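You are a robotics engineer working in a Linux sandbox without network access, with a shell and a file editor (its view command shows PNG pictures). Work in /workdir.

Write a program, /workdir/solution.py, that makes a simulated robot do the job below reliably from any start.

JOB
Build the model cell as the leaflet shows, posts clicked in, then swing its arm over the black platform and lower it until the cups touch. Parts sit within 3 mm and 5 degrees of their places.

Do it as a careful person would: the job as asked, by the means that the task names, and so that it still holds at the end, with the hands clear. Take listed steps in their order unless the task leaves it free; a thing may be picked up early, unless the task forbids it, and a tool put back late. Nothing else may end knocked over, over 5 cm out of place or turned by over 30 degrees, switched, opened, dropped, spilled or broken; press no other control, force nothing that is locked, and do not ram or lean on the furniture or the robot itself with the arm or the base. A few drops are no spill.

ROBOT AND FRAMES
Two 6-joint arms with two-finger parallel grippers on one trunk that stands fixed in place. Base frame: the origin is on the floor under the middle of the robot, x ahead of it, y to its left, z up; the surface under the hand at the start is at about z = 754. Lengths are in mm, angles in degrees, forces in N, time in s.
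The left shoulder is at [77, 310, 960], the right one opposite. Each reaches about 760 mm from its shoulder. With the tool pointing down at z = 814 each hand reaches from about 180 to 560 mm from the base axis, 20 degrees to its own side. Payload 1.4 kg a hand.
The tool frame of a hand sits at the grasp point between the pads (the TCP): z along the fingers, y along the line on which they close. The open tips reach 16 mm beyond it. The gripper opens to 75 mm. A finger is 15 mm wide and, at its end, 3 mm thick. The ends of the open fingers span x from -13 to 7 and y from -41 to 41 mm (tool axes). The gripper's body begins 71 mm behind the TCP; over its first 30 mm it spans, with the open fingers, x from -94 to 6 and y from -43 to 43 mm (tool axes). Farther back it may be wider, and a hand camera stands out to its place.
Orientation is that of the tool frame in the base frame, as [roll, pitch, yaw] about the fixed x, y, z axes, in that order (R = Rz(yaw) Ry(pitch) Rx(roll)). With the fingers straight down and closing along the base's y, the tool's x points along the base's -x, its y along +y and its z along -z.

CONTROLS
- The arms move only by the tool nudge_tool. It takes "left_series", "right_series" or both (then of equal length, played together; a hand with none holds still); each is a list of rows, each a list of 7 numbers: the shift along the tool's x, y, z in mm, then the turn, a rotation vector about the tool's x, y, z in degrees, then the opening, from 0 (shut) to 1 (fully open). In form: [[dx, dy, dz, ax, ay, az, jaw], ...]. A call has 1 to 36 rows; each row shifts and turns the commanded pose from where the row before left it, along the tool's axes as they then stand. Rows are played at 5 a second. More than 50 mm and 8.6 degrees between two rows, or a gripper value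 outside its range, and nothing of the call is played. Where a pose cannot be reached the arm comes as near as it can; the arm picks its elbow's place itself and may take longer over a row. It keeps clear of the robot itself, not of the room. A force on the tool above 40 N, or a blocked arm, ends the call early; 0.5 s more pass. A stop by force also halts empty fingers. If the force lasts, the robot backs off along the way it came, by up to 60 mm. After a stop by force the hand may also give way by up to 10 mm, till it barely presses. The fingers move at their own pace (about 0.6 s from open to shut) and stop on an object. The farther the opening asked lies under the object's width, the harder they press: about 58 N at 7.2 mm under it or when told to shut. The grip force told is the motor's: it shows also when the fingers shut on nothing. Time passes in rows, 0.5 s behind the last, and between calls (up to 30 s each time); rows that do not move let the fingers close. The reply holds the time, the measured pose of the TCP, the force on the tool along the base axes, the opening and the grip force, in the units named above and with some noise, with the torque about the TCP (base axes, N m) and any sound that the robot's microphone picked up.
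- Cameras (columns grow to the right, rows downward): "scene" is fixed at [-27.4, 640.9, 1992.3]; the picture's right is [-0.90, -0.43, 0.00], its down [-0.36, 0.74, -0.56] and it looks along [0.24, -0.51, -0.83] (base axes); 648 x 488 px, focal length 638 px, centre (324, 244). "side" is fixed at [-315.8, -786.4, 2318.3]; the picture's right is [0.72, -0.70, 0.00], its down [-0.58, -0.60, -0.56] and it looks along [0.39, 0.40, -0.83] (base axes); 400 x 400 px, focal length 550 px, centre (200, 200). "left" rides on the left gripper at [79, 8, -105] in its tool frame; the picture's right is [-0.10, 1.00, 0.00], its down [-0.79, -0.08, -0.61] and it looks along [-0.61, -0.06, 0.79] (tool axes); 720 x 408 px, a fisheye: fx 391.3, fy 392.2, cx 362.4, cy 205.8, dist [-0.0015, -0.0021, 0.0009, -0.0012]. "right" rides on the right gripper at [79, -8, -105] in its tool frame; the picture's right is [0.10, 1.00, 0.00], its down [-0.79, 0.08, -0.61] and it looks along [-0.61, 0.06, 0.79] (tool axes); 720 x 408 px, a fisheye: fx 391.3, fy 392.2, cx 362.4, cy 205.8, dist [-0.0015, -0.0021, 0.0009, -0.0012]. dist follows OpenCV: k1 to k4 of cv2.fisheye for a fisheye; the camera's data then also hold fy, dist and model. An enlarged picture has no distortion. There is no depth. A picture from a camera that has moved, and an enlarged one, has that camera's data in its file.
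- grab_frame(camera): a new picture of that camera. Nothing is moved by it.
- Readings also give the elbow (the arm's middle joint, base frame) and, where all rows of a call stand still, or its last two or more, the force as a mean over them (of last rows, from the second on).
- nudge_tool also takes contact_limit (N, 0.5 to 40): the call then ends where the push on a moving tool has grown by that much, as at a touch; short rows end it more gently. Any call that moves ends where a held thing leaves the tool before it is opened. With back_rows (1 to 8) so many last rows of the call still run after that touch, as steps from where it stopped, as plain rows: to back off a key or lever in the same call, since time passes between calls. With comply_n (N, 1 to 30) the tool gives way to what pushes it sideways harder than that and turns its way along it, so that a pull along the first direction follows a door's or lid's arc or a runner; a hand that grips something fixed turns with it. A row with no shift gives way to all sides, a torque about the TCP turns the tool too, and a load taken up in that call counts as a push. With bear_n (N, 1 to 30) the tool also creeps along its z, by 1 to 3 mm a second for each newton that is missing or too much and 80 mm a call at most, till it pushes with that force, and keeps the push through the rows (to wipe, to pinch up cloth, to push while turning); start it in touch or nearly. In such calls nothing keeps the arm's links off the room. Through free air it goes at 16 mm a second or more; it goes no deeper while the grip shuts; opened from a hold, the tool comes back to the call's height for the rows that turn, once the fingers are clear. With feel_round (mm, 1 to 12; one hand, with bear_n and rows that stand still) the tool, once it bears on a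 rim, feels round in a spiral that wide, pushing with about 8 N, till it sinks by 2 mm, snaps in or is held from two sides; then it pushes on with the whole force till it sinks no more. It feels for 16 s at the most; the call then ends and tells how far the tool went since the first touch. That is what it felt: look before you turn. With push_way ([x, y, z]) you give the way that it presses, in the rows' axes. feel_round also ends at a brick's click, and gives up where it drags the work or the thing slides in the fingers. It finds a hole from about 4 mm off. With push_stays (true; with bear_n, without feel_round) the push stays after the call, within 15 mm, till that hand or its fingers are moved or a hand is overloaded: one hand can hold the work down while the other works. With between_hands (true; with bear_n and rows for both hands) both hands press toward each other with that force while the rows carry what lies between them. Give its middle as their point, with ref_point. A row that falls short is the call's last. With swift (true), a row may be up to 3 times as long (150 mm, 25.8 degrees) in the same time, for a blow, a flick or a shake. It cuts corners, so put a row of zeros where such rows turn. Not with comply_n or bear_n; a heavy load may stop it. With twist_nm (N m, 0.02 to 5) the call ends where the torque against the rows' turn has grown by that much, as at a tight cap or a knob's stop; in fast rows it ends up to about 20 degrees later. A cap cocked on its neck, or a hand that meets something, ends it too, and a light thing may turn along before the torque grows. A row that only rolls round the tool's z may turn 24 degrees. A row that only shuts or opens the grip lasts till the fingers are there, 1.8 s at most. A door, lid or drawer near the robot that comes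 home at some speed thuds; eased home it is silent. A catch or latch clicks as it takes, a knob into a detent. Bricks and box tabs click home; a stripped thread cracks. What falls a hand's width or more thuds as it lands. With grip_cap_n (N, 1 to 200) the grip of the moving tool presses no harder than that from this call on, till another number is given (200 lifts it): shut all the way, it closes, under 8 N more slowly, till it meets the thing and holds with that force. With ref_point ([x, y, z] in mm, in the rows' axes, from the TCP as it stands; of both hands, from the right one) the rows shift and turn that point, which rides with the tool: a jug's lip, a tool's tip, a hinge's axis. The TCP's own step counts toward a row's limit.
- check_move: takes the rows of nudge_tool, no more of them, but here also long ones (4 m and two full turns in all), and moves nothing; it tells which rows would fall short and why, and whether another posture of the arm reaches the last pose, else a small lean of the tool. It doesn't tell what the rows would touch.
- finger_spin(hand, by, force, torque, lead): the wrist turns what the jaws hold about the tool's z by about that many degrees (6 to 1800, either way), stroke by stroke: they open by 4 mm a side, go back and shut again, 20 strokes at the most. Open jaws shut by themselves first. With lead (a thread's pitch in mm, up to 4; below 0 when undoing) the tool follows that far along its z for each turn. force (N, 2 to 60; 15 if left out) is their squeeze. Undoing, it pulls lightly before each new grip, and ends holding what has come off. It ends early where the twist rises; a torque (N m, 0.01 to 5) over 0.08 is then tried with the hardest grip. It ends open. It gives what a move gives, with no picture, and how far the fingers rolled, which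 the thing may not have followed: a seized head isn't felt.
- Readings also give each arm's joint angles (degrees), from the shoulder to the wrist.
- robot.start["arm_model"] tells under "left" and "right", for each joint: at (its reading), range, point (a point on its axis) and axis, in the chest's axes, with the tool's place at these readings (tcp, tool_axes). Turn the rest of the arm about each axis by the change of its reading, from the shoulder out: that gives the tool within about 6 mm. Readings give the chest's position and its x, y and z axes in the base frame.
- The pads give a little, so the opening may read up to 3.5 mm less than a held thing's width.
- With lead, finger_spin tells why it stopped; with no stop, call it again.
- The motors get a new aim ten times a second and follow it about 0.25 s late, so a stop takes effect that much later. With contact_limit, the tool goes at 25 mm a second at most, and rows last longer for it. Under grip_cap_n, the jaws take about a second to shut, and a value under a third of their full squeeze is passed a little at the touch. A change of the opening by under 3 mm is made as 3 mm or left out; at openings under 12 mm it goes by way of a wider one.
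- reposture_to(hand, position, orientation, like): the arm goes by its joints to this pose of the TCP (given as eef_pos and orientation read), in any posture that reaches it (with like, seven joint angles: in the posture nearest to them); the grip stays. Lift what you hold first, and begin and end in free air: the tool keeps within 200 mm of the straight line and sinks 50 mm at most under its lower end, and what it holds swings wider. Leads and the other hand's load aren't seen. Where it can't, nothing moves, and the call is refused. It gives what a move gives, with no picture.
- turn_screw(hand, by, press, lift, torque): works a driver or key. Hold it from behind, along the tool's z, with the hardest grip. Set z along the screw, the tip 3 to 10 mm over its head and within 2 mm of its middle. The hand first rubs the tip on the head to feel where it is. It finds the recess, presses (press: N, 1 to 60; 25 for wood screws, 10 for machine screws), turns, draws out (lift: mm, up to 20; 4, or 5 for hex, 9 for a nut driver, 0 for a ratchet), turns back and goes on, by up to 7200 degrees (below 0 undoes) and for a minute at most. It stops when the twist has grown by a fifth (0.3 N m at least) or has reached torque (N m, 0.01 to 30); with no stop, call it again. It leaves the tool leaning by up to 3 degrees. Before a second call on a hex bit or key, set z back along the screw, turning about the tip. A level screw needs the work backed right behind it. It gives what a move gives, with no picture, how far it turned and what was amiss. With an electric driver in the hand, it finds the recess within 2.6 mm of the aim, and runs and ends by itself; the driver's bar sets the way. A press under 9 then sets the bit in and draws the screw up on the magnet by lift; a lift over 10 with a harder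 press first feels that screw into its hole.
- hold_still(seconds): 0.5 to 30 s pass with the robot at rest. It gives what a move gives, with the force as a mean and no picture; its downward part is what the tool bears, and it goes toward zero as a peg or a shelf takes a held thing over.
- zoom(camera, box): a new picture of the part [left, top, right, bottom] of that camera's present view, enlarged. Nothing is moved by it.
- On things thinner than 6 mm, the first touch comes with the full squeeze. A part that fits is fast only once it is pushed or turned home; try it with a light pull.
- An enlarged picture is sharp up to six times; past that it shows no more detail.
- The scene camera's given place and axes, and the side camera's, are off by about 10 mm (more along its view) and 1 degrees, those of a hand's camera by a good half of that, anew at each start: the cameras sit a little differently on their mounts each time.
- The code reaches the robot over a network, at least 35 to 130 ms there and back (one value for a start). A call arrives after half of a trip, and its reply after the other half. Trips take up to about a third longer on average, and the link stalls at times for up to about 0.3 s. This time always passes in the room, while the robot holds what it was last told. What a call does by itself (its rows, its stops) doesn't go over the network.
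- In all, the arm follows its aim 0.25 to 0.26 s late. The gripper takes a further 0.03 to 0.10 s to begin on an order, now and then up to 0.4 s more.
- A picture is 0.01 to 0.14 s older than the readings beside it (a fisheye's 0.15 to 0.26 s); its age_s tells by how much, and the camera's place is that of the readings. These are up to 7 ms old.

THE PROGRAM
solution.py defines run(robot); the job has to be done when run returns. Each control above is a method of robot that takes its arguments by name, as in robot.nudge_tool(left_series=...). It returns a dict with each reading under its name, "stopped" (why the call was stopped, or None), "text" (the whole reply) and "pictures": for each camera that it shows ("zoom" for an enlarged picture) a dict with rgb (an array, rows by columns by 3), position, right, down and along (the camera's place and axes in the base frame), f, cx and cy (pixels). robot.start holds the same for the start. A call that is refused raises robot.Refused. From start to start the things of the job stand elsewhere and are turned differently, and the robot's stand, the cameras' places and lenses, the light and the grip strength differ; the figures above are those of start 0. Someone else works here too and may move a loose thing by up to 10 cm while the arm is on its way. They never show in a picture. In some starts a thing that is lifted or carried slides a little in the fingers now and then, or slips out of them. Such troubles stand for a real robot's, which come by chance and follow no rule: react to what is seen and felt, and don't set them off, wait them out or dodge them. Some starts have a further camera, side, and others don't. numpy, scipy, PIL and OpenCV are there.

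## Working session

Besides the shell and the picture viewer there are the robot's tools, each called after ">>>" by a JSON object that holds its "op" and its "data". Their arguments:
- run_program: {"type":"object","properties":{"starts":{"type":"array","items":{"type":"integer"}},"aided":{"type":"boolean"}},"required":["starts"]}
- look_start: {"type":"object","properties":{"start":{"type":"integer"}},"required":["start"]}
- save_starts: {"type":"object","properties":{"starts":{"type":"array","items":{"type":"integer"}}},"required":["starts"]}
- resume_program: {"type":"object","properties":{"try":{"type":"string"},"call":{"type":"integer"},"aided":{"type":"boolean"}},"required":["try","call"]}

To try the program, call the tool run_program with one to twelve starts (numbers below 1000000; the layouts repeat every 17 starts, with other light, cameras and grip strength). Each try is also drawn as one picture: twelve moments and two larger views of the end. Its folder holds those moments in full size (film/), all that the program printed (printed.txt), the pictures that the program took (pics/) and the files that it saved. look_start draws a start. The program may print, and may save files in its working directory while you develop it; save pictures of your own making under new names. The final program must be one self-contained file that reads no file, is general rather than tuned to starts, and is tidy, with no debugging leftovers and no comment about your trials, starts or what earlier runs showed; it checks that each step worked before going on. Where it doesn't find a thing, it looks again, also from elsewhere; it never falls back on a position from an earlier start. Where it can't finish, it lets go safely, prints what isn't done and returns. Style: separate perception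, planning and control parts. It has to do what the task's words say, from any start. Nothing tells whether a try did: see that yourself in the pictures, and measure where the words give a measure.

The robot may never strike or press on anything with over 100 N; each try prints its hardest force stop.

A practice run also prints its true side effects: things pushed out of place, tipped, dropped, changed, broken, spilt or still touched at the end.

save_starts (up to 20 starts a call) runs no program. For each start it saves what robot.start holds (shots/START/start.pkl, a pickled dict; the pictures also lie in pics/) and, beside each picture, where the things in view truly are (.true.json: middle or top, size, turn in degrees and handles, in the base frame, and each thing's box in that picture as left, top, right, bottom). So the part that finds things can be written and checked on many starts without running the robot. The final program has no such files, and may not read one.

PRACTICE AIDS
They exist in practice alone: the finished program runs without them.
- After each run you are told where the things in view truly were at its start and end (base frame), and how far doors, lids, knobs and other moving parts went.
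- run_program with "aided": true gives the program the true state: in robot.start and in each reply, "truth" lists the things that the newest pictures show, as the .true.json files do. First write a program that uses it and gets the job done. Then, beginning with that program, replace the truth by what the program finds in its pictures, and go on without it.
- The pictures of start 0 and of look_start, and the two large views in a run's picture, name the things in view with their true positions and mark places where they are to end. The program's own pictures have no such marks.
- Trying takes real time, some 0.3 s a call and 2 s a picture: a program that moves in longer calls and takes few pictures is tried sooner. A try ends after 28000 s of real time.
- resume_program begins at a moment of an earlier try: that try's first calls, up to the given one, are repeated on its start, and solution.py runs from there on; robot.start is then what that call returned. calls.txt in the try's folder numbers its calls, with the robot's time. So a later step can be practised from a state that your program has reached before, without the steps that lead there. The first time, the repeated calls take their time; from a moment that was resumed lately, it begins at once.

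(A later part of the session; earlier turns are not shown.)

>>> {"op": "run_program", "data": {"starts": [0,1], "aided": true}}

```text
start 0: the program ran to its end; ended at 598 s after 310 calls; force stops 0; side effects: none; picture: runs/026_start0/film.png
truly, at the start (base frame, mm): model platform middle [381.0, -465.0, 749.0], turned -178.0 degrees; model cheese middle [195.0, -236.0, 755.0], turned -136.0 degrees; model cheese middle [277.0, 269.0, 755.0], turned 27.0 degrees; model cheese middle [344.0, 83.0, 755.0], turned 153.0 degrees; magazine post middle [440.0, 168.0, 808.0], turned -90.0 degrees; magazine post middle [440.0, 120.0, 808.0], turned -90.0 degrees; magazine post middle [440.0, 72.0, 808.0], turned -90.0 degrees; model arm middle [408.0, -196.0, 907.0], turned to 35.0 degrees (shut -6.0, open 40.0); model arm turret middle [396.0, -165.0, 803.0], turned to 70.0 degrees (shut -25.0, open 85.0); model cell leaflet middle [707.0, -275.0, 873.0], turned -93.0 degrees
truly, at the end (base frame, mm): model platform middle [381.0, -465.0, 749.0], turned -178.0 degrees; model cheese middle [303.0, -160.0, 780.0], turned -88.0 degrees; model cheese middle [320.0, -57.0, 799.0], turned 72.0 degrees; model cheese middle [320.0, -54.0, 769.0], turned 108.0 degrees; magazine post middle [440.0, 168.0, 808.0], turned -90.0 degrees; magazine post middle [440.0, 120.0, 808.0], turned -90.0 degrees; magazine post middle [440.0, 72.0, 808.0], turned -90.0 degrees; model arm turret middle [396.0, -165.0, 803.0], turned to 70.0 degrees (shut -25.0, open 85.0); model arm middle [408.0, -196.0, 907.0], turned to 35.0 degrees (shut -6.0, open 40.0); model cell leaflet middle [707.0, -275.0, 873.0], turned -93.0 degrees
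truly, parts that move: model arm turns from -6 (shut) to 40 (open) degrees: 35 at the start, 35 to 35 on the way, 35 at the end; model arm turret turns from -25 (shut) to 85 (open) degrees: 70 at the start, 70 to 70 on the way, 70 at the end
c52 the right arm did not get through its move
c127 no part for the next step could be picked up
c195 no part for the next step could be picked up
c249 no part for the next step could be picked up
c310 no part for the next step could be picked up
e + "_series": rows[first:first + 36]}, **options)
                 ~~~~~~~~~~~~~~~~~~~~~^^^^^^^^^^^^^^^^^^^^^^^^^^^^^^^^^^^^^^^^^^^^^^^^^^^^^^^^^^^^^^
  File "solution.py", line 2118, in g
    if _n['call'] > _MOST or _n.get('troubles', 0) > _TROUBLES: raise RuntimeError('dev cap')
                                                                ^^^^^^^^^^^^^^^^^^^^^^^^^^^^^
RuntimeError: dev cap

start 1: the program ran to its end; ended at 897 s after 480 calls; force stops 0; side effects: cell cheese on the floor; picture: runs/026_start1/film.png
truly, at the start (base frame, mm): model platform middle [378.0, -370.0, 749.0], turned -37.0 degrees; model cheese middle [349.0, 251.0, 755.0], turned -124.0 degrees; model cheese middle [564.0, 147.0, 755.0], turned 50.0 degrees; model cheese middle [575.0, 295.0, 755.0], turned -65.0 degrees; magazine post middle [490.0, 268.0, 808.0], turned -90.0 degrees; magazine post middle [490.0, 220.0, 808.0], turned -90.0 degrees; magazine post middle [490.0, 172.0, 808.0], turned -90.0 degrees; model arm middle [458.0, -96.0, 907.0], turned to 35.0 degrees (shut -6.0, open 40.0); model arm turret middle [446.0, -65.0, 803.0], turned to 70.0 degrees (shut -25.0, open 85.0); model cell leaflet middle [649.0, -191.0, 873.0], turned -84.0 degrees
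truly, at the end (base frame, mm): model platform middle [378.0, -370.0, 749.0], turned -37.0 degrees; model cheese middle [369.0, 45.0, 769.0], turned -4.0 degrees; model cheese middle [369.0, 46.0, 799.0], turned -74.0 degrees; magazine post middle [490.0, 268.0, 808.0], turned -90.0 degrees; magazine post middle [490.0, 220.0, 808.0], turned -90.0 degrees; magazine post middle [441.0, 21.0, 760.0], turned -43.0 degrees; model arm middle [458.0, -96.0, 907.0], turned to 35.0 degrees (shut -6.0, open 40.0); model arm turret middle [446.0, -65.0, 803.0], turned to 70.0 degrees (shut -25.0, open 85.0); model cell leaflet middle [649.0, -191.0, 873.0], turned -84.0 degrees
truly, parts that move: model arm turns from -6 (shut) to 40 (open) degrees: 35 at the start, 35 to 35 on the way, 35 at the end; model arm turret turns from -25 (shut) to 85 (open) degrees: 70 at the start, 70 to 70 on the way, 70 at the end
c121 a post does not click in
c136 the left arm did not get through its move
c259 no cheese is to be seen
c403 no cheese is to be seen
c480 no cheese is to be seen
e + "_series": rows[first:first + 36]}, **options)
                 ~~~~~~~~~~~~~~~~~~~~~^^^^^^^^^^^^^^^^^^^^^^^^^^^^^^^^^^^^^^^^^^^^^^^^^^^^^^^^^^^^^^
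  File "solution.py", line 2118, in g
    if _n['call'] > _MOST or _n.get('troubles', 0) > _TROUBLES: raise RuntimeError('dev cap')
                                                                ^^^^^^^^^^^^^^^^^^^^^^^^^^^^^
RuntimeError: dev cap
```

```bash
cd /workdir; cat src/a_geometry.py src/b_parts.py
```

```text
"""Builds the model cell: cheeses on the disc, posts round them, platform in its corners, arm swung and lowered.

Lengths are in mm. Places are given in the cell's frame: its origin lies on the red plate under the
turret's axis, z points up, and the disc lies towards -x and +y. The arms' readings are some degrees
off, so every picture of the plate also calibrates the arm that carries the camera.
"""
import re
from collections import namedtuple
from contextlib import suppress
from copy import copy
from dataclasses import dataclass, replace
from functools import cached_property
from itertools import product

import cv2
import numpy as np
from scipy.sparse.csgraph import dijkstra
from scipy.spatial.transform import Rotation


class Trouble(Exception):
    """A step that cannot be completed."""


# ---------------------------------------------------------------------------------------------
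# Geometry
# ---------------------------------------------------------------------------------------------

UP = np.array([0.0, 0.0, 1.0])
DEG = np.pi / 180


def vec(*values):
    return np.array(values, float)


def norm(v):
    return float(np.linalg.norm(v))


def unit(v):
    return v / np.maximum(np.linalg.norm(v, axis=-1, keepdims=True), 1e-12)


def level(heading):
    """The horizontal unit vector at a heading in degrees."""
    return vec(np.cos(heading * DEG), np.sin(heading * DEG), 0)


def heading_of(v):
    return float(np.arctan2(v[1], v[0]) / DEG)


def wrap(angle, period=360.0):
    return (angle + period / 2) % period - period / 2


def ramp(x, zero, one):
    return np.clip((x - zero) / (one - zero), 0, 1)


def turn(rotation_vector):
    return cv2.Rodrigues(np.asarray(rotation_vector, float))[0]


def turn_vector(rotation):
    return Rotation.from_matrix(rotation).as_rotvec()


def frame(position=(0, 0, 0), rotation=None):
    pose = np.eye(4)
    pose[:3, 3] = position
    if rotation is not None:
        pose[:3, :3] = rotation
    return pose


def upright(position, heading=0.0):
    return frame(position, turn(UP * heading * DEG))


def inverse(pose):
    return frame(-pose[:3, :3].T @ pose[:3, 3], pose[:3, :3].T)


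def carry(pose, points):
    return np.asarray(points, float) @ pose[:3, :3].T + pose[:3, 3]


def nudged(pose, step):
    """The pose turned about its own origin by step[:3] and shifted by step[3:], in the outer axes."""
    return frame(pose[:3, 3] + step[3:], turn(step[:3]) @ pose[:3, :3])


def shifted(pose, shift):
    return frame(pose[:3, 3] + shift, pose[:3, :3])


def step_between(start, end):
    """The step with which nudged() takes start to end."""
    return np.r_[turn_vector(end[:3, :3] @ start[:3, :3].T), end[:3, 3] - start[:3, 3]]


def poses_between(start, end, shift, angle):
    """Poses on the straight way, at most shift mm and angle degrees apart, without the start."""
    step = step_between(start, end)
    count = int(np.ceil(max(norm(step[3:]) / shift, norm(step[:3]) / (angle * DEG), 1e-9)))
    return [nudged(start, step * k / count) for k in range(1, count + 1)]


def ring(radius, height, count=72):
    angles = np.linspace(0, 2 * np.pi, count, endpoint=False)
    return np.c_[radius * np.cos(angles), radius * np.sin(angles), np.full(count, height)]


def box_corners(xs, ys, zs):
    return np.array(list(product(xs, ys, zs)), float)


def hand_pose(point, heading, lean):
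    """A tool pose: fingers down, camera looking along the heading, fingertips leaning forward."""
    return frame(point, turn(UP * heading * DEG) @ turn([0, -lean * DEG, 0]) @ np.diag([-1.0, 1.0, -1.0]))


def spread(*sigmas):
    """The information matrix of independent values with these standard deviations."""
    return np.diag(1 / np.array(sigmas, float) ** 2)


def spread_about(point, axes, turns, shifts):
    """The information on a step of nudged() for a body that turns about a point (from its origin) and shifts along axes."""
    slopes = np.kron(np.eye(2), axes)
    slopes[3:, :3] = np.cross(axes.T, -point).T
    return np.linalg.inv(slopes @ np.diag(np.r_[np.multiply(turns, DEG), shifts] ** 2) @ slopes.T)


# A box with these half sizes, grown all round by the radius.
Solid = namedtuple("Solid", "pose half radius")


def rod(start, end, radius):
    along = unit(end - start)
    across = np.linalg.svd(along[None])[2][1]
    axes = np.stack([across, np.cross(along, across), along], 1)
    return Solid(frame((start + end) / 2, axes), vec(0, 0, norm(end - start) / 2), radius)


def block(xs, ys, zs, radius=0.0):
    """A box with these bounds, its edges rounded by the radius."""
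    low, high = np.array([xs, ys, zs], float).T
    return Solid(frame((low + high) / 2), (high - low) / 2 - radius, radius)


def hull_points(solid):
    """Points whose convex hull is the solid."""
    ball = np.vstack([ring(np.cos(angle), np.sin(angle), 8) for angle in (-1.2, -0.4, 0.4, 1.2)])
    return carry(solid.pose, (box_corners(*zip(-solid.half, solid.half))[:, None] + solid.radius * ball).reshape(-1, 3))


def placed_at(pose, solids):
    return [solid._replace(pose=pose @ solid.pose) for solid in solids]


class Obstacles:
    """Some solids, for asking what they are near to and what they hide."""

    def __init__(self, solids):
        inverses = np.array([inverse(solid.pose) for solid in solids])
        self.rotations, self.shifts = inverses[:, :3, :3].reshape(-1, 3).T, inverses[:, :3, 3]
        self.halves = np.array([solid.half for solid in solids])
        self.radii = np.array([solid.radius for solid in solids])

    def local(self, points):
        return (points @ self.rotations).reshape(len(points), len(self.radii), 3) + self.shifts

    def gap(self, spheres):
        """The least distance to any of these spheres, given as rows of x, y, z and radius."""
        beyond = np.abs(self.local(spheres[:, :3])) - self.halves
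        outside = np.maximum(beyond, 0)
        distances = np.sqrt(np.einsum("ijk,ijk->ij", outside, outside)) + np.minimum(beyond.max(-1), 0)
        return float((distances - self.radii - spheres[:, 3:]).min())

    def hide(self, points, eye):
        """Which of the points cannot be seen from the eye."""
        starts = self.local(points + 1.5 * unit(eye - points))
        ways = self.local(eye[None]) - starts + 1e-9
        bounds = np.sign(ways) * (self.halves + self.radii[:, None])
        enter, leave = ((-bounds - starts) / ways).max(-1), ((bounds - starts) / ways).min(-1)
        return np.any((enter < leave) & (enter < 1) & (leave > 0), 1)


# ---------------------------------------------------------------------------------------------
# The kit's and the hand's dimensions
# ---------------------------------------------------------------------------------------------

TABLE_Z = -14.0
PLATE = (-154.8, 65.0, -194.8, 184.8)
FOOT_HALF, FOOT_Z = 44.9, 4.0
DISC, DISC_RADIUS = vec(-75, 120, 0), 26.0
HOLE_HEADINGS, HOLE_CIRCLE, HOLE_RADIUS = (0, 120, 240), 33.2, 4.3
HOLES = [DISC + HOLE_CIRCLE * level(heading) for heading in HOLE_HEADINGS]
NEST_HEADING = -127.9
NEST = 150 * level(NEST_HEADING)

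CHEESE_HEIGHT, CHEESE_RADIUS, CHEESE_FACE_RADIUS = 30.0, 25.7, 23.0
POST_RADIUS, POST_HEIGHT, POST_CAP, PEG_LENGTH = 5.85, 117.0, 19.4, 10.0
PLATFORM_SIZE = vec(96, 54, 18)
LEAFLET_HALF, LEAFLET_SLOPE = 210.0, (vec(0, 0, TABLE_Z), vec(134, 0, 251))

# The model arm's setting is its swing and its rise in degrees, both counted from where it is to end.
# Its joints are given in its own axes (outward, sideways, up) as the leaflet's first picture shows it.
SWING, RISE = 0, 1
FIRST_SETTING = vec(70, 35)
SHOULDER, ELBOW, WRIST, CUPS = vec(14, 0, 64), vec(4.1, 0, 196.6), vec(120.4, 0, 148.3), vec(151.5, 0, 103.8)
SIDEWAYS, FOREARM = vec(0, 1, 0), unit(WRIST - ELBOW)

JAW_SPAN = 75.0
FINGER_REACH = 16.0
# One finger as its camera sees it, in the tool's axes with y counted from its pad: tip, outer and inner edge.
FINGER_TIP = [vec(5.3, 0, 15.4), vec(6.7, 1.2, 13.5)]
FINGER_OUTER = [vec(5.9, 3.2, 13.9), vec(6.2, 7.5, -12.1), vec(8.6, 22.7, -55.3)]
FINGER_INNER = [FINGER_TIP[0], vec(-5.5, 0.1, 15.7), vec(-18.9, 0.2, 1), vec(-46, 1.8, -30.4), vec(-62.1, 3.8, -43)]

CHEESE_BODY = np.vstack([
    ring(CHEESE_RADIUS - (CHEESE_RADIUS - CHEESE_FACE_RADIUS) * s * s, s * (CHEESE_HEIGHT / 2 + 0.15))
    for s in np.linspace(-1, 1, 9)])
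# Toppled parts have their own axes: z up, x along the part (from a post's cap to its peg), the origin where it is gripped.
ON_RIM = frame((0, 0, 0), turn([0, -90 * DEG, 0]))
LYING = shifted(ON_RIM, vec(105, 0, 0))
POST_BODY = np.vstack([ring(POST_RADIUS, 0), ring(POST_RADIUS, POST_HEIGHT)])
PLATFORM_BODIES = [box_corners((-48, 48), (-27, 27), (3.5, 9))] + [
    box_corners((x - 8, x + 8), (-27, 27), (-9, 3.5)) for x in (-40, 0, 40)]


def ground_under(places):
    x, y = places[..., 0], places[..., 1]
    return np.where((PLATE[0] < x) & (x < PLATE[1]) & (PLATE[2] < y) & (y < PLATE[3]), 0.0, TABLE_Z)


def cone(start, end, first_radius, last_radius):
    pose, (_, _, half), _ = rod(start, end, 0)
    return carry(pose, np.vstack([ring(first_radius, -half, 36), ring(last_radius, half, 36)]))


MODEL_LINKS = [cone(SHOULDER, ELBOW, 12.7, 11.8), cone(ELBOW, WRIST, 12.5, 8.5),
               cone(WRIST - 9.7 * SIDEWAYS, WRIST + 9.7 * SIDEWAYS, 13.2, 13.2)]
MODEL_CUPS = [cone(CUPS + y * SIDEWAYS + vec(-2.8, 0, 3.9), CUPS + y * SIDEWAYS, 6.6, 6.6) for y in (-19, 19)]


def model_pose(setting):
    """The pose of the model arm's own axes."""
    hinge = frame(SHOULDER, turn(SIDEWAYS * (FIRST_SETTING[RISE] - setting[RISE]) * DEG)) @ frame(-SHOULDER)
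    return upright((0, 0, 0), NEST_HEADING + setting[SWING]) @ hinge


def model_setting(point, place):
    """The setting at which a point in the model arm's plane is at this place."""
    rise = np.arctan2(place[2] - SHOULDER[2], norm(place[:2]) - SHOULDER[0]) - np.arctan2(*(point - SHOULDER)[::-2])
    return vec(wrap(heading_of(place) - NEST_HEADING), FIRST_SETTING[RISE] + rise / DEG)


def model_solids(setting):
    """The room that the model takes; its forearm comes last."""
    on_turret = [block((-34, 34), (-34, 34), (0, 45), 15), rod(SHOULDER - 14 * SIDEWAYS, SHOULDER + 22 * SIDEWAYS, 25),
                 block((-58, -10), (-28, 28), (40, 98), 5)]
    bar = CUPS + vec(-8, 0, 12)
    on_arm = [rod(SHOULDER, ELBOW, 15), rod(ELBOW - 8 * SIDEWAYS, ELBOW + 8 * SIDEWAYS, 23),
              rod(ELBOW - 28 * FOREARM, ELBOW + 22 * FOREARM, 19), rod(WRIST, (WRIST + CUPS) / 2, 9),
              rod(bar - 20 * SIDEWAYS, bar + 20 * SIDEWAYS, 20), rod(WRIST - 6 * SIDEWAYS, WRIST + 6 * SIDEWAYS, 15),
              rod(ELBOW, WRIST, 12)]
    return placed_at(model_pose((setting[SWING], FIRST_SETTING[RISE])), on_turret) + placed_at(model_pose(setting), on_arm)


def leaflet_solid(pose):
    foot, top = LEAFLET_SLOPE
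    slope = unit(top - foot)
    sheet = block((0, norm(top - foot)), (-LEAFLET_HALF, LEAFLET_HALF), (-40, 0))
    return placed_at(pose @ frame(foot, np.stack([slope, vec(0, 1, 0), np.cross(slope, (0, 1, 0))], 1)), [sheet])[0]


GROUND = [block((-1500, 1500), (-1500, 1500), (-300, TABLE_Z)), block(PLATE[:2], PLATE[2:], (-100, 0))]
RACK = block((-20, 20), (-30, 30), (-40, 0))
# The beam and the pole of the robot's stand, from the middle of its chest.
BEAM_FRONT = 168.0
STAND = [block((-130, BEAM_FRONT), (-430, 430), (-167, -107)), rod(vec(-60, 0, -110), vec(-60, 0, 800), 45)]


def arm_solids(posture):
    """A whole arm, as an obstacle for the other."""
    tool, _, points = posture
    return [rod(points[0], points[2], 55), rod(points[2], points[3], 65), rod(points[4], carry(tool, (-40, 0, -40)), 70),
            rod(carry(tool, (0, 0, -120)), carry(tool, (87, 0, -115)), 26)]


def hand_spheres(width):
    """The hand with its fingers this far apart, as rows of x, y, z and radius in the tool's axes."""
    finger = [(x, thick / 2, z, thick / 2) for z, thick, xs in (
        (13, 5, (4, -4)), (2, 7, (3, -8, -19)), (-12, 9, (2, -15, -32)), (-25, 14, (0, -20, -45)),
        (-40, 19, (-2, -25, -50, -70)), (-55, 24, (-5, -30, -55, -85)), (-70, 24, (-5, -35))) for x in xs]
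    spheres = [(x, sign * (y + width / 2), z, radius) for x, y, z, radius in finger for sign in (1, -1)]
    spheres += [(x, y, -86, 17) for x in (-10, -44, -78) for y in (-28, 0, 28)]
    spheres += [(x, y, -77, 8) for x in (0, -88) for y in (-37, 37)]
    spheres += [(-44, 0, z, 31) for z in (-115, -145, -175, -205)] + [(-82, 0, -108, 17)]
    spheres += [(87, 0, -115, 26), (55, 0, -121, 11), (30, 0, -124, 11), (5, 0, -127, 11)]
    return np.array(spheres, float)
```

```bash
cd /workdir; cat src/c_vision.py
```

```text
# ---------------------------------------------------------------------------------------------
# Perception: pictures, colours and the fitting of outlines
# ---------------------------------------------------------------------------------------------

GAMMA = 2.0


class Colours:
    """Soft colour classes of an array of RGB values, judged against the table's colour in the same picture."""

    def __init__(self, rgb, table):
        self.rgb = rgb
        logs = np.log((rgb + 4) / (table + 4))
        self.warm = logs[..., 0] - logs[..., 1]
        self.golden = logs[..., 1] - logs[..., 2]
        self.light = rgb.max(-1) / table.max()

    @cached_property
    def red(self):
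        return ramp(self.warm - 0.5 * np.maximum(self.golden + 0.14, 0), 0.37, 0.57) * ramp(self.light, 0.15, 0.25)

    @cached_property
    def yellow(self):
        return ramp(self.golden, 0.15, 0.25) * ramp(self.warm, 0.7, 0.55) * ramp(self.light, 0.2, 0.3)

    @cached_property
    def black(self):
        tint = 0.2 * ramp(self.light, 0.45, 0.3)
        return ramp(self.light, 0.75, 0.55) * ramp(self.warm - tint, 0.5, 0.35) * ramp(self.golden - tint, 0.25, 0.15)

    @cached_property
    def white(self):
        return ramp(self.light, 0.6, 0.8) * ramp(abs(self.warm), 0.25, 0.15) * ramp(self.golden, -0.035, -0.065)

    @cached_property
    def bare(self):
        return ramp(self.light, 0.45, 0.6) * ramp(abs(self.warm), 0.25, 0.15) * ramp(abs(self.golden - 0.05), 0.115, 0.085)

    @cached_property
    def empty(self):
        return np.maximum(self.bare, self.red)


def red_inside(inner, outer):
    return inner.red * (1 - outer.red) * (1 - outer.yellow)


def red_top(inner, outer):
    return inner.red * ramp(outer.warm, 0.25, 0.45) * ramp(outer.rgb[..., 0] / (inner.rgb[..., 0] + 1), 0.9, 0.8)


def dark_on_table(inner, outer):
    return (1 - outer.red) * (1 - outer.yellow) * ramp(inner.rgb[..., 1] / (outer.rgb[..., 1] + 1), 0.8, 0.6)


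def dark_on_red(inner, outer):
    return outer.red * ramp(inner.rgb[..., 0] / (outer.rgb[..., 0] + 1), 0.75, 0.6) * (1 - inner.yellow)


def yellow_inside(inner, outer):
    return inner.yellow * (1 - outer.yellow)


def sheen_inside(inner, outer):
    return (1 - outer.yellow) * (1 - inner.red) * (1 - inner.white) * ramp(inner.golden - outer.golden, -0.02, 0.05)


def white_inside(inner, outer):
    return (1 - inner.red) * (1 - inner.yellow) * (1 - outer.white) * ramp(inner.rgb[..., 2] / (outer.rgb[..., 2] + 1), 1.1, 1.3)


def black_inside(inner, outer):
    return inner.black * ramp(inner.light / (outer.light + 0.01), 0.85, 0.65)


def grey_inside(inner, outer):
    return ramp(inner.golden, -0.08, -0.14) * (1 - inner.red) * ramp(inner.light, 0.2, 0.3) * ramp(inner.light, 1.5, 1.2)


class View:
    """A picture with its lens and the camera's pose in the cell's frame."""

    def __init__(self, picture):
        self.linear = cv2.GaussianBlur((picture["rgb"].astype(np.float32) / 255) ** GAMMA, (0, 0), 0.6)
        self.rgb = 255 * self.linear ** (1 / GAMMA)
        self.size = vec(*self.rgb.shape[1::-1])
        self.focal = vec(picture["f"], picture.get("fy", picture["f"]))
        self.centre = vec(picture["cx"], picture["cy"])
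        self.fisheye = picture["dist"] if picture.get("model") == "fisheye" else None
        u, _, vt = np.linalg.svd(np.stack([picture["right"], picture["down"], picture["along"]], 1))
        self.told_pose = frame(picture["position"], u @ vt)
        self.pose = self.told_pose
        self.hidden = np.zeros(self.rgb.shape[:2], np.uint8)

    @cached_property
    def table(self):
        """The table's colour."""
        sample = Colours(self.rgb[::4, ::4], np.full(3, 255.0))
        beige = (sample.golden > 0.05) & (sample.golden < 0.32) & (abs(sample.warm) < 0.25) & (sample.light > 0.3)
        return np.median(sample.rgb[beige], 0) if beige.mean() > 0.03 else vec(150, 142, 123)

    @cached_property
    def colours(self):
        return Colours(self.rgb, self.table)

    def pixels(self, points):
        """Where points given in the camera's axes show."""
        if self.fisheye is None:
            scale = 1 / np.maximum(points[..., 2], 1e-3)
        else:
            radius = np.hypot(points[..., 0], points[..., 1]) + 1e-9
            angle = np.minimum(np.arctan2(radius, points[..., 2]), 1.5)
            scale = angle * np.polyval([*self.fisheye[::-1], 1], angle * angle) / radius
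        return points[..., :2] * scale[..., None] * self.focal + self.centre

    def project(self, points):
        return self.pixels(carry(inverse(self.pose), points))

    def hide(self, points):
        """Leaves out the part of the picture that a convex body covers."""
        rim = np.round(np.clip(self.project(points), -3000, 3000)).astype(np.int32)
        cv2.fillConvexPoly(self.hidden, cv2.convexHull(rim), 1)

    def without(self, bodies):
        """A copy with some convex bodies left out."""
        view = copy(self)
        view.hidden = self.hidden.copy()
        for points in bodies:
            view.hide(points)
        return view

    def shows(self, pixels, margin=3):
        inside = np.all((pixels > margin) & (pixels < self.size - margin), -1)
        column, row = np.moveaxis(np.clip(pixels, 0, self.size - 1).astype(int), -1, 0)
        return inside & (self.hidden[row, column] == 0)

    def sample(self, image, pixels):
        """Values of an image of this view's size at an array of pixels, rows by columns by 2."""
        pixels = (pixels - 0.5).astype(np.float32)
        return cv2.remap(image, pixels[..., 0], pixels[..., 1], cv2.INTER_LINEAR, borderMode=cv2.BORDER_REPLICATE)


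# Points on an outline, the outline's direction there, a direction out of the body, and the colours expected.
Edge = namedtuple("Edge", "points along outward cue")


class Fit(namedtuple("Fit", "x information count sought")):
    """Fitted values, with how many of the outline's points were found where they should be."""

    @property
    def share(self):
        return self.count / max(self.sought, 1)


def straight_edge(start, end, outward, cue, spacing):
    count = max(int(norm(end - start) / spacing), 1)
    points = start + (np.arange(count)[:, None] + 0.5) / count * (end - start)
    return Edge(points, np.tile(unit(end - start), (count, 1)), np.tile(outward, (count, 1)), cue)


def round_edge(middle, radius, cue, count):
    outward = ring(1, 0, count)
    return Edge(middle + radius * outward, np.cross(UP, outward), outward, cue)


def part_of(edge, keep):
    return Edge(edge.points[keep], edge.along[keep], edge.outward[keep], edge.cue)


def silhouette(bodies, cue, eye, spacing=1.5):
    """The outline of some convex bodies (arrays of corners) as seen from the eye."""
    forward = unit(np.vstack(bodies).mean(0) - eye)
    across = np.linalg.svd(forward[None])[2][1:]

    def flat(points):
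        return (1000 * ((points - eye) @ across.T) / ((points - eye) @ forward)[:, None]).astype(np.float32)

    hulls = [body[cv2.convexHull(flat(body), returnPoints=False)[:, 0]] for body in bodies]
    edges = []
    for hull in hulls:
        steps = np.roll(hull, -1, 0) - hull
        ends = np.cumsum(np.linalg.norm(steps, axis=1))
        marks = np.arange(spacing / 2, ends[-1], spacing)
        side = np.searchsorted(ends, marks)
        along = unit(steps[side])
        points = hull[side] + steps[side] - (ends[side] - marks)[:, None] * along
        outward = unit(np.cross(along, points - eye))
        outward *= np.sign(np.sum(outward * (points - hull.mean(0)), 1))[:, None]
        free = np.ones(len(points), bool)
        for other in (flat(h) for h in hulls if h is not hull):
            free &= [cv2.pointPolygonTest(other, tuple(p), False) < 0 for p in flat(points + 0.5 * outward).tolist()]
        edges.append(part_of(Edge(points, along, outward, cue), free))
    return edges


def match_edge(view, edge, to_camera, reach):
    """Looks up to reach pixels to both sides of an edge's points for the step in colour that it should show.

    Returns the points that were found, their pixels and normals, and how many were looked for.
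    """
    local = carry(to_camera, edge.points)
    pixels = view.pixels(local)
    seen = view.shows(pixels, 4) & (local[:, 2] > 20)
    edge, pixels = part_of(edge, seen), pixels[seen]
    if not len(pixels):
        return edge.points, pixels, pixels, 0
    along = unit(view.pixels(carry(to_camera, edge.points + 0.1 * edge.along)) - pixels)
    normal = along[:, ::-1] * (1, -1)
    normal *= np.sign(np.sum(normal * (view.pixels(carry(to_camera, edge.points + 0.1 * edge.outward)) - pixels), 1))[:, None]
    offsets = np.arange(-reach - 3, reach + 3.01, 0.5)
    line = pixels[:, None] + offsets[:, None] * normal[:, None]
    linear = sum(view.sample(view.linear, line + k * along[:, None]) for k in (-1, 0, 1)) / 3
    profile = 255 * linear ** (1 / GAMMA)
    inner, outer = (Colours(part, view.table) for part in (profile[:, 2:-10], profile[:, 10:-2]))
    jump = np.linalg.norm(linear[:, 8:-4] - linear[:, 4:-8], axis=-1) / (view.table.max() / 255) ** GAMMA
    score = edge.cue(inner, outer) * np.sqrt(jump) * view.shows(line[:, 6:-6], 2)
    best = np.argmax(score * (1 - 0.6 * (offsets[6:-6] / reach) ** 2), 1)
    rows = np.arange(len(best))
    window = linear[rows[:, None], best[:, None] + np.arange(1, 12)]
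    change = unit(window[:, 7] - window[:, 3])
    slope = np.sum(np.diff(window, axis=1) * change[:, None], -1)
    weight = np.maximum(slope - 0.35 * slope[:, 3:7].max(1, keepdims=True), 1e-9)
    offset = offsets[best + 6] + weight @ (np.arange(-4.5, 5) * 0.5) / weight.sum(1)
    found = score[rows, best] > 0.13
    return edge.points[found], (pixels + offset[:, None] * normal)[found], normal[found], len(pixels)


def fit_outline(views, outline, placed, prior, reaches, start=None, noise=1.0):
    """Finds the values x for which a body's outline lies best on the views' edges.

    placed(x, view) is the body's pose in the camera's axes, outline(eye) its edges as seen from
    a point in its own axes, and prior the information with which x is held to zero.
    """
    x = np.zeros(len(prior)) if start is None else np.array(start, float)
    deltas = np.minimum(1e-3 / np.sqrt(np.diag(prior)), 1e-2)
    for reach in reaches:
        matches, sought = [], 0
        for view in views:
            to_camera = placed(x, view)
            found = [match_edge(view, edge, to_camera, reach) for edge in outline(inverse(to_camera)[:3, 3])]
            matches.append((view, *(np.concatenate([f[k] for f in found]) for k in range(3))))
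            sought += sum(f[3] for f in found)

        def misses(values):
            return np.concatenate([np.sum((view.pixels(carry(placed(values, view), points)) - pixels) * normals, 1)
                                   for view, points, pixels, normals in matches])

        miss = misses(x)
        slopes = np.stack([(misses(x + step) - miss) / delta for step, delta in zip(np.diag(deltas), deltas)], 1)
        step = np.zeros_like(x)
        for scale in np.geomspace(reach / 2, max(reach / 8, 0.5), 8):
            weights = 1 / (1 + ((miss + slopes @ step) / scale) ** 2) ** 1.5 / max(noise, scale) ** 2
            information = slopes.T @ (slopes * weights[:, None])
            step = -np.linalg.solve(information + prior, slopes.T @ (weights * miss) + prior @ x)
        x = x + step
    return Fit(x, information, int(np.sum(abs(misses(x)) < 1.2)), sought)


def rectangle_sides(x0, x1, y0, y1, eye):
    """Each side as start, end, outward direction, and how far outside it the eye is for its height."""
    corners = [vec(x0, y0, 0), vec(x1, y0, 0), vec(x1, y1, 0), vec(x0, y1, 0)]
    for start, end in zip(corners, corners[1:] + corners[:1]):
        along = unit(end - start)
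        outward = np.cross(along, UP)
        yield start + 4 * along, end - 4 * along, outward, (eye - start) @ outward / eye[2]


def plate_outline(eye, obstacles):
    """What shows of the plate's edges, the turret's black foot, the disc and the holes."""
    edges = []
    for start, end, outward, slant in rectangle_sides(*PLATE, eye):
        if slant < 0:
            edges.append(straight_edge(start, end, outward, red_inside, 5))
        elif slant > 0.2:
            edges.append(straight_edge(start, end, outward, red_top, 7))
            edges.append(straight_edge(start + TABLE_Z * UP, end + TABLE_Z * UP, outward, dark_on_table, 7))
    for start, end, outward, slant in rectangle_sides(-FOOT_HALF, FOOT_HALF, -FOOT_HALF, FOOT_HALF, eye):
        height = UP * (FOOT_Z if slant < 0 else 0)
        edges.append(straight_edge(start + height, end + height, outward, dark_on_red, 3))
    edges.append(round_edge(DISC, DISC_RADIUS, dark_on_red, 48))
    edges += [round_edge(hole, HOLE_RADIUS, dark_on_red, 12) for hole in HOLES]
    return [part_of(edge, ~obstacles.hide(edge.points, eye)) for edge in edges]


def cheese_outline(eye):
    """The top is told apart because it looks grey from a low angle."""
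    rim, = silhouette([CHEESE_BODY], yellow_inside, eye)
    top = rim.points[:, 2] > CHEESE_HEIGHT / 2
    return [part_of(rim, ~top), part_of(rim, top)._replace(cue=sheen_inside)]


def rolled_cheese_outline(eye):
    return silhouette([carry(ON_RIM, CHEESE_BODY)], yellow_inside, eye)


def post_outline(eye):
    """The black rod's sides and foot, and its border with the white cap."""
    rim, = silhouette([POST_BODY], black_inside, eye, 0.6)
    heights = rim.points[:, 2]
    sides = (heights < POST_HEIGHT - POST_CAP - 8) & (np.arange(len(heights)) % 4 == 0)
    cap = round_edge((POST_HEIGHT - POST_CAP) * UP, POST_RADIUS, white_inside, 48)
    cap = part_of(cap, cap.outward @ unit(eye * (1, 1, 0)) > 0.6)
    return [part_of(rim, sides | (heights < 0.1)), cap._replace(outward=0 * cap.outward - UP)]


def lying_post_outline(eye):
    rim, = silhouette([carry(LYING, POST_BODY)], black_inside, eye)
    beyond_cap = carry(inverse(LYING), rim.points)[:, 2] - (POST_HEIGHT - POST_CAP)
    return [part_of(rim, beyond_cap < -3), part_of(rim, beyond_cap > 3)._replace(cue=white_inside)]


def platform_outline(eye):
    return silhouette(PLATFORM_BODIES, black_inside, eye)


def model_outline(eye):
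    """The plain stretches of the model's upper arm and forearm, the end of its wrist, and its cups."""
    upper, fore, wrist = (silhouette([link], grey_inside, eye)[0] for link in MODEL_LINKS)
    return [part_of(upper, abs(upper.points[:, 2] - 130) < 35), part_of(fore, abs(fore.points[:, 0] - 70) < 30),
            part_of(wrist, wrist.points[:, 0] > 118), *silhouette(MODEL_CUPS, red_inside, eye)]


def finger_outline(width):
    """The edges of both fingers, in the tool's axes."""
    lines = [(FINGER_TIP, UP, 0.6), (FINGER_OUTER, vec(0, 1, 0), 2), (FINGER_INNER, vec(0, -1, 0), 2)]
    edges = []
    for (line, outward, spacing), mirror in product(lines, (vec(1, 1, 1), vec(1, -1, 1))):
        corners = (np.array(line) + vec(0, width / 2, 0)) * mirror
        for start, end in zip(corners, corners[1:]):
            trim = 0.1 * (end - start)
            edges.append(straight_edge(start + trim, end - trim, outward * mirror, black_inside, spacing))
    return edges


def find_mount(view, told_mount):
    """The camera's true pose on the hand, from the open fingers in its picture, or None."""
    edges = finger_outline(JAW_SPAN)
    fits = [fit_outline([view], lambda eye: edges, lambda x, _: inverse(nudged(told_mount, x)),
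                        spread(0.007, 0.007, 0.007, 6, 6, 6), (36, 24, 12, 6, 3, 3), np.r_[0, 0, 0, shift])
            for shift in (vec(0, 0, 0), 10 * told_mount[:3, 2], -10 * told_mount[:3, 2], vec(0, 8, 0), vec(0, -8, 0))]
    best = max(fits, key=lambda fit: fit.count)
    return nudged(told_mount, best.x) if best.share > 0.55 else None


def hide_hand(view, mount, width):
    """Marks the pixels that the hand itself covers."""
    finger = np.array([*FINGER_TIP, *FINGER_OUTER, vec(9, 25, -72), *FINGER_INNER[1:], vec(-95, 4, -50), vec(-95, 25, -72)])
    finger += vec(0, width / 2, 0)
    pad = np.array([*FINGER_TIP, *FINGER_OUTER[:2], *FINGER_INNER[1:3]]) + vec(0, width / 2, 0)
    blade = finger[[3, 4, 5, 7, 8, 9, 10, 11]]
    rail = box_corners((-94, 9), (-62, 62), (-95, -62))
    for body in (pad, blade, pad * (1, -1, 1), blade * (1, -1, 1), rail):
        lines = np.concatenate([np.linspace(a, b, 8) for a, b in product(body, body)])
        local = carry(inverse(mount), lines)
        flat = (local[:, :2] / np.maximum(local[:, 2:], 5)).astype(np.float32)
        hull = local[cv2.convexHull(flat, returnPoints=False)[:, 0]]
        rim = np.concatenate([np.linspace(a, b, 12) for a, b in zip(hull, np.roll(hull, -1, 0))])
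        cv2.fillPoly(view.hidden, [np.round(np.clip(view.pixels(rim), -3000, 3000)).astype(np.int32)], 1)
    grow = 2 * int(view.focal[0] / 130) + 1
    view.hidden = cv2.dilate(view.hidden, np.ones((grow, grow), np.uint8))
```

```bash
cd /workdir; cat src/d_finding.py
```

```text
# ---------------------------------------------------------------------------------------------
# Perception: finding the things
# ---------------------------------------------------------------------------------------------

class Floor:
    """A grid of places on the table and the plate, on which pictures vote for where a thing is."""

    def __init__(self, middle, half_x, half_y, step=4.0):
        self.step = step
        xs, ys = (np.arange(-half, half + 1, step) for half in (half_x, half_y))
        self.places = np.stack(np.meshgrid(xs + middle[0], ys + middle[1], [0.0], indexing="ij"), -1)[:, :, 0]
        self.slices = {}

    def grounded(self):
        """The same grid, with heights counted from what is underfoot and not from the plate's top."""
        floor = copy(self)
        floor.places, floor.slices = self.places + ground_under(self.places)[..., None] * UP, {}
        return floor

    def share(self, view, colour, points, heading=0.0):
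        """For each place, what share of these level points of a thing there shows in this colour."""
        key = (id(view), colour, points[0, 2])
        if key not in self.slices:
            pixels = view.project(self.places + points[0, 2] * UP)
            self.slices[key] = view.sample(getattr(view.colours, colour).astype(np.float32), pixels) * view.shows(pixels)
        cells = np.round(carry(upright((0, 0, 0), heading), points)[:, :2] / self.step).astype(int)
        reach = np.abs(cells).max()
        kernel = np.zeros((2 * reach + 1, 2 * reach + 1), np.float32)
        np.add.at(kernel, tuple((cells + reach).T), 1 / len(cells))
        return cv2.filter2D(self.slices[key], -1, kernel, borderType=cv2.BORDER_CONSTANT)

    def best(self, votes, least, apart=50, headings=(0,), count=1, height=0.0):
        """The poses with the most votes, best first; votes(heading) gives them for each place."""
        scores = np.stack([votes(heading) for heading in headings])
        poses = []
        while len(poses) < count and scores.max() > least:
            k, row, column = np.unravel_index(scores.argmax(), scores.shape)
            poses.append(upright(self.places[row, column] + height * UP, headings[k]))
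            scores[:, np.linalg.norm(self.places - self.places[row, column], axis=-1) < apart] = -np.inf
        return poses


def patch(xs, ys, height, spacing=4.0):
    """Level points that fill a rectangle."""
    return box_corners(*(np.arange(low, high + 0.1, spacing) for low, high in (xs, ys)), [height])


def border(xs, ys, height):
    """Level points round a rectangle."""
    points = patch(xs, ys, height)
    return points[np.any((points == points.min(0)) | (points == points.max(0)), 1, where=[True, True, False])]


def spot_plate(views, floor, headings):
    """Roughly where the red plate lies, with its black foot and disc."""
    x0, x1, y0, y1 = PLATE
    red = border((x0 + 12, x1 - 12), (y0 + 12, y1 - 12), 0)
    around = border((x0 - 24, x1 + 24), (y0 - 24, y1 + 24), 0)
    marks = np.vstack([DISC + ring(14, 0, 24), patch((-32, 32), (-32, 32), 0, 16)])

    def votes(heading):
        return sum(floor.share(view, "red", red, heading)
                   * (floor.share(view, "bare", around, heading) + 0.5 - 0.5 * floor.share(view, "red", marks, heading))
                   for view in views)

    return floor.best(votes, 0.1, headings=headings)


def spot_cheeses(views, floor, count, height=CHEESE_HEIGHT / 2):
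    """Places where a cheese may lie."""
    floor = floor.grounded()
    inside, around = np.vstack([ring(r, height, r) for r in (8, 16, 22)]), ring(44, height)
    votes = sum(floor.share(view, "yellow", inside) * (floor.share(view, "empty", around) + 0.2)
                - 0.7 * floor.share(view, "empty", inside) for view in views)
    return floor.best(lambda _: votes, 0.3, 45, count=count, height=height)


def spot_rolled_cheeses(views, floor, count):
    """Poses in which a cheese may stand on its rim."""
    places = spot_cheeses(views, floor, min(count, 2), CHEESE_RADIUS)
    return [place @ upright((0, 0, 0), heading) for place in places for heading in range(0, 180, 30)]


def spot_platforms(views, floor, count):
    """Poses in which the platform may lie."""
    floor, top = floor.grounded(), PLATFORM_SIZE[2]
    inside, around = patch((-44, 44), (-24, 24), top), border((-60, 60), (-40, 40), top - 5)

    def votes(heading):
        return sum((floor.share(view, "black", inside, heading) * floor.share(view, "empty", around, heading)) ** 2
                   - 0.5 * floor.share(view, "empty", inside, heading) for view in views)

    return floor.best(votes, 0.25, 70, np.arange(0, 180, 10), count, top / 2)


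def spot_lying_posts(views, floor, count):
    """Poses in which a post may lie: a black rod with a white cap at one end."""
    floor = floor.grounded()
    rod, cap, beyond = (patch(xs, (0, 0), POST_RADIUS) for xs in ((-38, 50), (-60, -48), (58, 70)))
    sides = [rod + vec(0, y, 0) for y in (-16, 16)]

    def votes(heading):
        total = 0
        for view in views:
            def share(colour, points):
                return floor.share(view, colour, points, heading)

            thin = share("black", rod) - np.maximum(*(share("black", side) for side in sides))
            ends = share("white", cap) - share("red", cap) - share("black", cap) - share("black", beyond)
            total += np.maximum(thin, 0) ** 2 * (1 + 0.25 * ends) - 0.3 * share("empty", rod)
        return total

    middles = floor.best(votes, 0.4, 40, np.arange(0, 360, 6), count, POST_RADIUS)
    return [middle @ upright((0, 0, 0), turned) @ frame((-50, 0, 0)) for middle in middles for turned in (0, 180)]


def spot_posts(views, floor, count):
    """Places of upright posts: black rods under white caps."""
    def votes_of(view):
        heights = np.arange(15, POST_HEIGHT - POST_CAP, 15)
        rod = np.mean([floor.share(view, "black", ring(2, z, 8)) - floor.share(view, "black", ring(16, z, 16))
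                       for z in heights], 0)
        cap = floor.share(view, "white", ring(2, POST_HEIGHT - POST_CAP / 2, 8))
        return np.maximum(rod, 0) * (0.3 + cap)

    votes = sum(cv2.dilate(votes_of(view), np.ones((3, 3))) + votes_of(view) for view in views)
    return floor.best(lambda _: votes, 0.5, 25, count=count)


def spot_leaflet(views, floor):
    """The middle of the leaflet's lower edge, with x pointing the way that it leans."""
    half = LEAFLET_HALF
    face = [patch((x, x), (-half + 10, half - 10), z) for x, _, z in np.linspace(*LEAFLET_SLOPE, 30)[[1, 10, 19, 28]]]
    ends = [box_corners([row[0, 0]], (-half - 12, half + 12), [row[0, 2]]) for row in face]
    before = patch((-20, -8), (-half, half), TABLE_Z)

    def votes(heading):
        return sum(np.mean([floor.share(view, "white", row, heading) - floor.share(view, "bare", row, heading)
                            - 0.3 * floor.share(view, "white", end, heading) for row, end in zip(face, ends)], 0)
                   + 0.5 * (floor.share(view, "bare", before, heading) - floor.share(view, "white", before, heading))
                   for view in views)

    return floor.best(votes, 0.3, headings=np.arange(-40, 41, 4))


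@dataclass(eq=False)
class Kind:
    """A kind of part: how it is found, what room it takes and how it is gripped."""
    name: str
    spot: callable
    outline: callable
    corners: np.ndarray
    solid: Solid
    spheres: np.ndarray
    period: float  # it looks the same after a turn by this angle
    width: float
    opening: float
    hold: float  # the height of the pads' middle in its own axes
    depth: float  # how far the fingertips reach below that
    lift: float
    grips: list  # the hand's headings and leans
    play: tuple  # how far it may turn and shift between the pads, in its own axes

    def resting(self, tilt=1e-3, shift=5, rise=1):
        """The information on a guess of where it rests."""
        return spread(tilt, tilt, 0.1 if self.period >= 180 else 1e-3, shift, shift, rise)

    def toppled(self, pose, **changes):
        """The same part on its side."""
        return replace(self, corners=carry(pose, self.corners), solid=placed_at(pose, [self.solid])[0],
                       spheres=np.c_[carry(pose, self.spheres[:, :3]), self.spheres[:, 3]], hold=0, **changes)


GRIPS = [(0, lean) for lean in (0, 10, -10, 20, -20, 30, 40)]
CHEESE = Kind("cheese", spot_cheeses, cheese_outline, CHEESE_BODY, block((-25, 25), (-25, 25), (-15, 15), 9),
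              np.c_[ring(11, 0, 6), np.full(6, 15)], period=15, width=51, opening=JAW_SPAN, hold=0, depth=12, lift=50,
              grips=GRIPS, play=((0.5, 0.3, 0.1), (3, 0.7, 3)))
POST = Kind("post", spot_posts, post_outline, POST_BODY, block((-6, 6), (-6, 6), (-PEG_LENGTH, POST_HEIGHT), 5),
            np.array([(0, 0, z, 6) for z in range(-4, 100, 10)]), period=15, width=12, opening=32, hold=POST_HEIGHT - 10,
            depth=12, lift=40, grips=GRIPS[:4], play=((0.7, 3, 0.1), (0.8, 0.8, 2.5)))
PLATFORM = Kind("platform", spot_platforms, platform_outline, np.vstack(PLATFORM_BODIES), block((-48, 48), (-27, 27), (-9, 9)),
                np.c_[box_corners((-41, -14, 14, 41), (-20, 0, 20), [0]), np.full(12, 9)], period=180, width=54,
                opening=JAW_SPAN, hold=3, depth=9, lift=50, grips=GRIPS, play=((0.5, 1.5, 0.7), (2, 0.8, 2)))
ROLLED_CHEESE = CHEESE.toppled(ON_RIM, spot=spot_rolled_cheeses, outline=rolled_cheese_outline, period=180)
LYING_POST = POST.toppled(LYING, spot=spot_lying_posts, outline=lying_post_outline, period=360, depth=5.5, lift=60,
                          grips=[(180, -20), (180, -30), (180, -12), (0, 40), (0, 30)])
# Each part of the kit in the ways that it can rest, and how many there are of it.
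KIT = {(CHEESE, ROLLED_CHEESE): 3, (POST, LYING_POST): 3, (PLATFORM,): 1}


def akin(kind):
    return next(kinds for kinds in KIT if kind in kinds)


@dataclass(eq=False)
class Thing:
    kind: Kind
    pose: np.ndarray
    built: bool = False

    @property
    def place(self):
        return self.pose[:3, 3]

    @property
    def middle(self):
        return carry(self.pose, self.kind.corners.mean(0))

    @property
    def solid(self):
        return placed_at(self.pose, [self.kind.solid])[0]


def locate_camera(view, expected, covariance, obstacles):
    """Sets the view's pose by the plate and returns the fit, or None where too little of the plate is found."""
    blur = view.focal[0] * np.sqrt(covariance[:3, :3].trace() + covariance[3:, 3:].trace() / expected[2, 3] ** 2)
    view.pose = expected
    starts = [np.zeros(6)]
    if blur > 12:
        starts += [step_between(expected, inverse(plate) @ expected)
                   for plate in spot_plate([view], Floor((0, 0), 330, 380), np.arange(-12, 13, 3))]
    reaches = [reach for reach in (30, 20, 12) if reach < 2 * blur] + [8, 5, 3, 3]
    fits = [fit_outline([view], lambda eye: plate_outline(eye, obstacles), lambda x, _: inverse(nudged(expected, x)),
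                        np.linalg.inv(2 * covariance), reaches, start) for start in starts]
    fit = max(fits, key=lambda fit: fit.count)
    if fit.count < (100 if blur > 12 else 20) or fit.share < 0.4:
        return None
    view.pose = nudged(expected, fit.x)
    return fit


def measure(views, kind, guess, prior, obstacles, starts=(np.zeros(6),), noise=1.0):
    """Fits a part's outline near a guess of its pose; returns the pose and the fit."""
    def outline(eye):
        return [part_of(edge, ~obstacles.hide(carry(guess, edge.points), carry(guess, eye))) for edge in kind.outline(eye)]

    pixels = max(view.focal[0] / norm(view.pose[:3, 3] - guess[:3, 3]) for view in views)
    widest = np.clip(2.5 * pixels * np.sqrt(np.linalg.inv(prior)[3:, 3:].diagonal().max()), 6, 40)
    reaches = [*np.geomspace(widest, 4, 4).round(), 3]
    fits = [fit_outline(views, outline, lambda x, view: inverse(view.pose) @ nudged(guess, x), prior, reaches, start, noise)
            for start in starts]
    fit = max(fits, key=lambda fit: fit.count)
    return nudged(guess, fit.x), fit


def credit(views, thing, obstacles):
    """The share of a spotted part's outline that the views show, or 0 if none of them shows it well."""
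    fits = [measure([view], thing.kind, thing.pose, thing.kind.resting(), obstacles)[1]
            for view in views if view.shows(view.project(thing.middle))]
    shown = any(fit.share > 0.65 and fit.count > 30 for fit in fits)
    return shown * sum(fit.count for fit in fits) / max(sum(fit.sought for fit in fits), 1)


def cover(views, thing):
    for view in views:
        view.hide(hull_points(thing.solid._replace(radius=thing.solid.radius + 2)))


def measure_resting(views, thing, obstacles, wide):
    """A part as it now rests, or None; a wide search also tries the likeliest spots around it."""
    guesses = [thing]
    for kind in akin(thing.kind) if wide else ():
        spotted = [Thing(kind, pose) for pose in kind.spot(views, Floor(thing.middle, 160, 160), 2)]
        guesses += [guess for guess in spotted if norm((guess.middle - thing.middle)[:2]) < (20 if kind is POST else 45)]
    fits = [(guess.kind, *measure(views, guess.kind, guess.pose, guess.kind.resting(), obstacles)) for guess in guesses]
    kind, pose, fit = max(fits, key=lambda fit: fit[2].share * fit[2].count ** 0.25 * (1.1 if fit[0] is thing.kind else 1))
    if fit.share < 0.85 and kind is not POST:
        starts = [np.r_[0, 0, 0, share * unit(views[0].pose[:3, 3] - pose[:3, 3])] for share in (0, 15, 35, 70)]
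        askew = measure(views, kind, pose, kind.resting(0.12, 10, 15), obstacles, starts)
        if askew[1].share > max(fit.share + 0.15, 0.65) and carry(askew[0], kind.corners)[:, 2].min() > TABLE_Z - 8:
            pose, fit = askew
    return Thing(kind, pose) if fit.share > 0.55 and fit.count > 15 else None


def measure_held(view, kind, guess, obstacles):
    """Where a part sits between the pads, which may have let it slide or turn, or None."""
    pivot, axes = kind.hold * guess[:3, 2], guess[:3, :3]
    pose, fit = measure([view], kind, guess, spread_about(pivot, axes, *kind.play), obstacles)
    turns = [angle * DEG * axes[:, 1] for angle in (0, 8, -8, 18, -18, 30, -30)]
    slid = measure([view], kind, guess, spread_about(pivot, axes, (0.7, 12, 0.7), (6, 0.8, 6)), obstacles,
                   [np.r_[turned, pivot - turn(turned) @ pivot] for turned in turns])
    if slid[1].count > 1.2 * fit.count + 5:
        pose, fit = slid
    return pose if fit.share > (0.55 if kind is POST else 0.25) else None


def measure_model(views, guesses, sigma):
    """The model arm's setting that fits best near one of the guesses, or None."""
    def fit_near(guess):
        fit = fit_outline(views, model_outline, lambda x, view: inverse(view.pose) @ model_pose(guess + x),
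                          spread(sigma, sigma), (20, 12, 7, 4, 3))
        return fit._replace(x=guess + fit.x)

    fit = max(map(fit_near, guesses), key=lambda fit: fit.count)
    return fit.x if fit.share > 0.35 and fit.count > 30 else None


class Bench:
    """What is known of the things on the table and of the arms above it."""

    def __init__(self):
        self.things = []
        self.fixtures = []
        self.mistaken = []
        self.setting = FIRST_SETTING
        self.arms = []

    def standing(self, but=None, model=None):
        """All that does not make way, but for one thing; the model's solids may be given."""
        parts = [thing.solid for thing in self.things if thing is not but]
        return parts + self.fixtures + placed_at(self.chest, STAND) + (model or model_solids(self.setting))

    def solids(self, arm, but=None):
        """All that is in an arm's way or sight, but for one thing."""
        return self.standing(but) + [solid for other in self.arms if other is not arm for solid in arm_solids(other.posture)]

    def robot_solids(self):
        return placed_at(self.chest, STAND) + [solid for arm in self.arms for solid in arm_solids(arm.posture)]

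    @property
    def chest(self):
        return self.arms[-1].calibration.base @ self.arms[-1].chest

    def loose(self, *kinds):
        return [thing for thing in self.things if thing.kind in kinds and not thing.built]

    def built(self, kind):
        return [thing for thing in self.things if thing.kind is kind and thing.built]

    def dismiss(self, *things):
        """Takes things off the record that proved to be false, and keeps them from being spotted again."""
        self.mistaken += things
        self.things = [thing for thing in self.things if thing not in things]

    def take_stock(self, views):
        """Forgets loose parts where the views show nothing, and adds those that they show instead."""
        def gone(thing):
            points = carry(thing.pose, thing.kind.spheres[:, :3]) + np.vstack([ring(9, 0, 6), 0 * UP])[:, None]
            return any(np.mean(view.sample(view.colours.empty, pixels) * view.shows(pixels), 1).min() > 0.7
                       for view, pixels in ((view, view.project(points)) for view in views))

        self.things = [thing for thing in self.things if thing.built or not gone(thing)]
        floor = Floor(carry(self.chest, (BEAM_FRONT + 300, 0, 0)), 330, 760)
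        obstacles = Obstacles(self.fixtures + model_solids(self.setting))
        for view in views:
            view.hide(box_corners((-FOOT_HALF, FOOT_HALF), (-FOOT_HALF, FOOT_HALF), (0, FOOT_Z)))
        for thing in self.things:
            cover(views, thing)
        for kinds, count in KIT.items():
            for kind in kinds:
                parts = self.things + [arm.load for arm in self.arms if arm.load]
                self.add_spotted(views, floor, obstacles, kind, count - sum(part.kind in kinds for part in parts))

    def add_spotted(self, views, floor, obstacles, kind, wanted):
        """Puts the likeliest parts of a kind on the record, so many at most."""
        taken = [thing.place for thing in self.things + self.mistaken if thing.kind is kind]
        spotted = [Thing(kind, pose) for pose in (kind.spot(views, floor, wanted + 3) if wanted > 0 else ())
                   if all(norm(pose[:3, 3] - place) > 25 for place in taken)]
        for thing in sorted(spotted, key=lambda thing: -credit(views, thing, obstacles))[:wanted]:
            if credit(views, thing, obstacles) > 0.45:
                self.things.append(thing)
                cover(views, thing)
```

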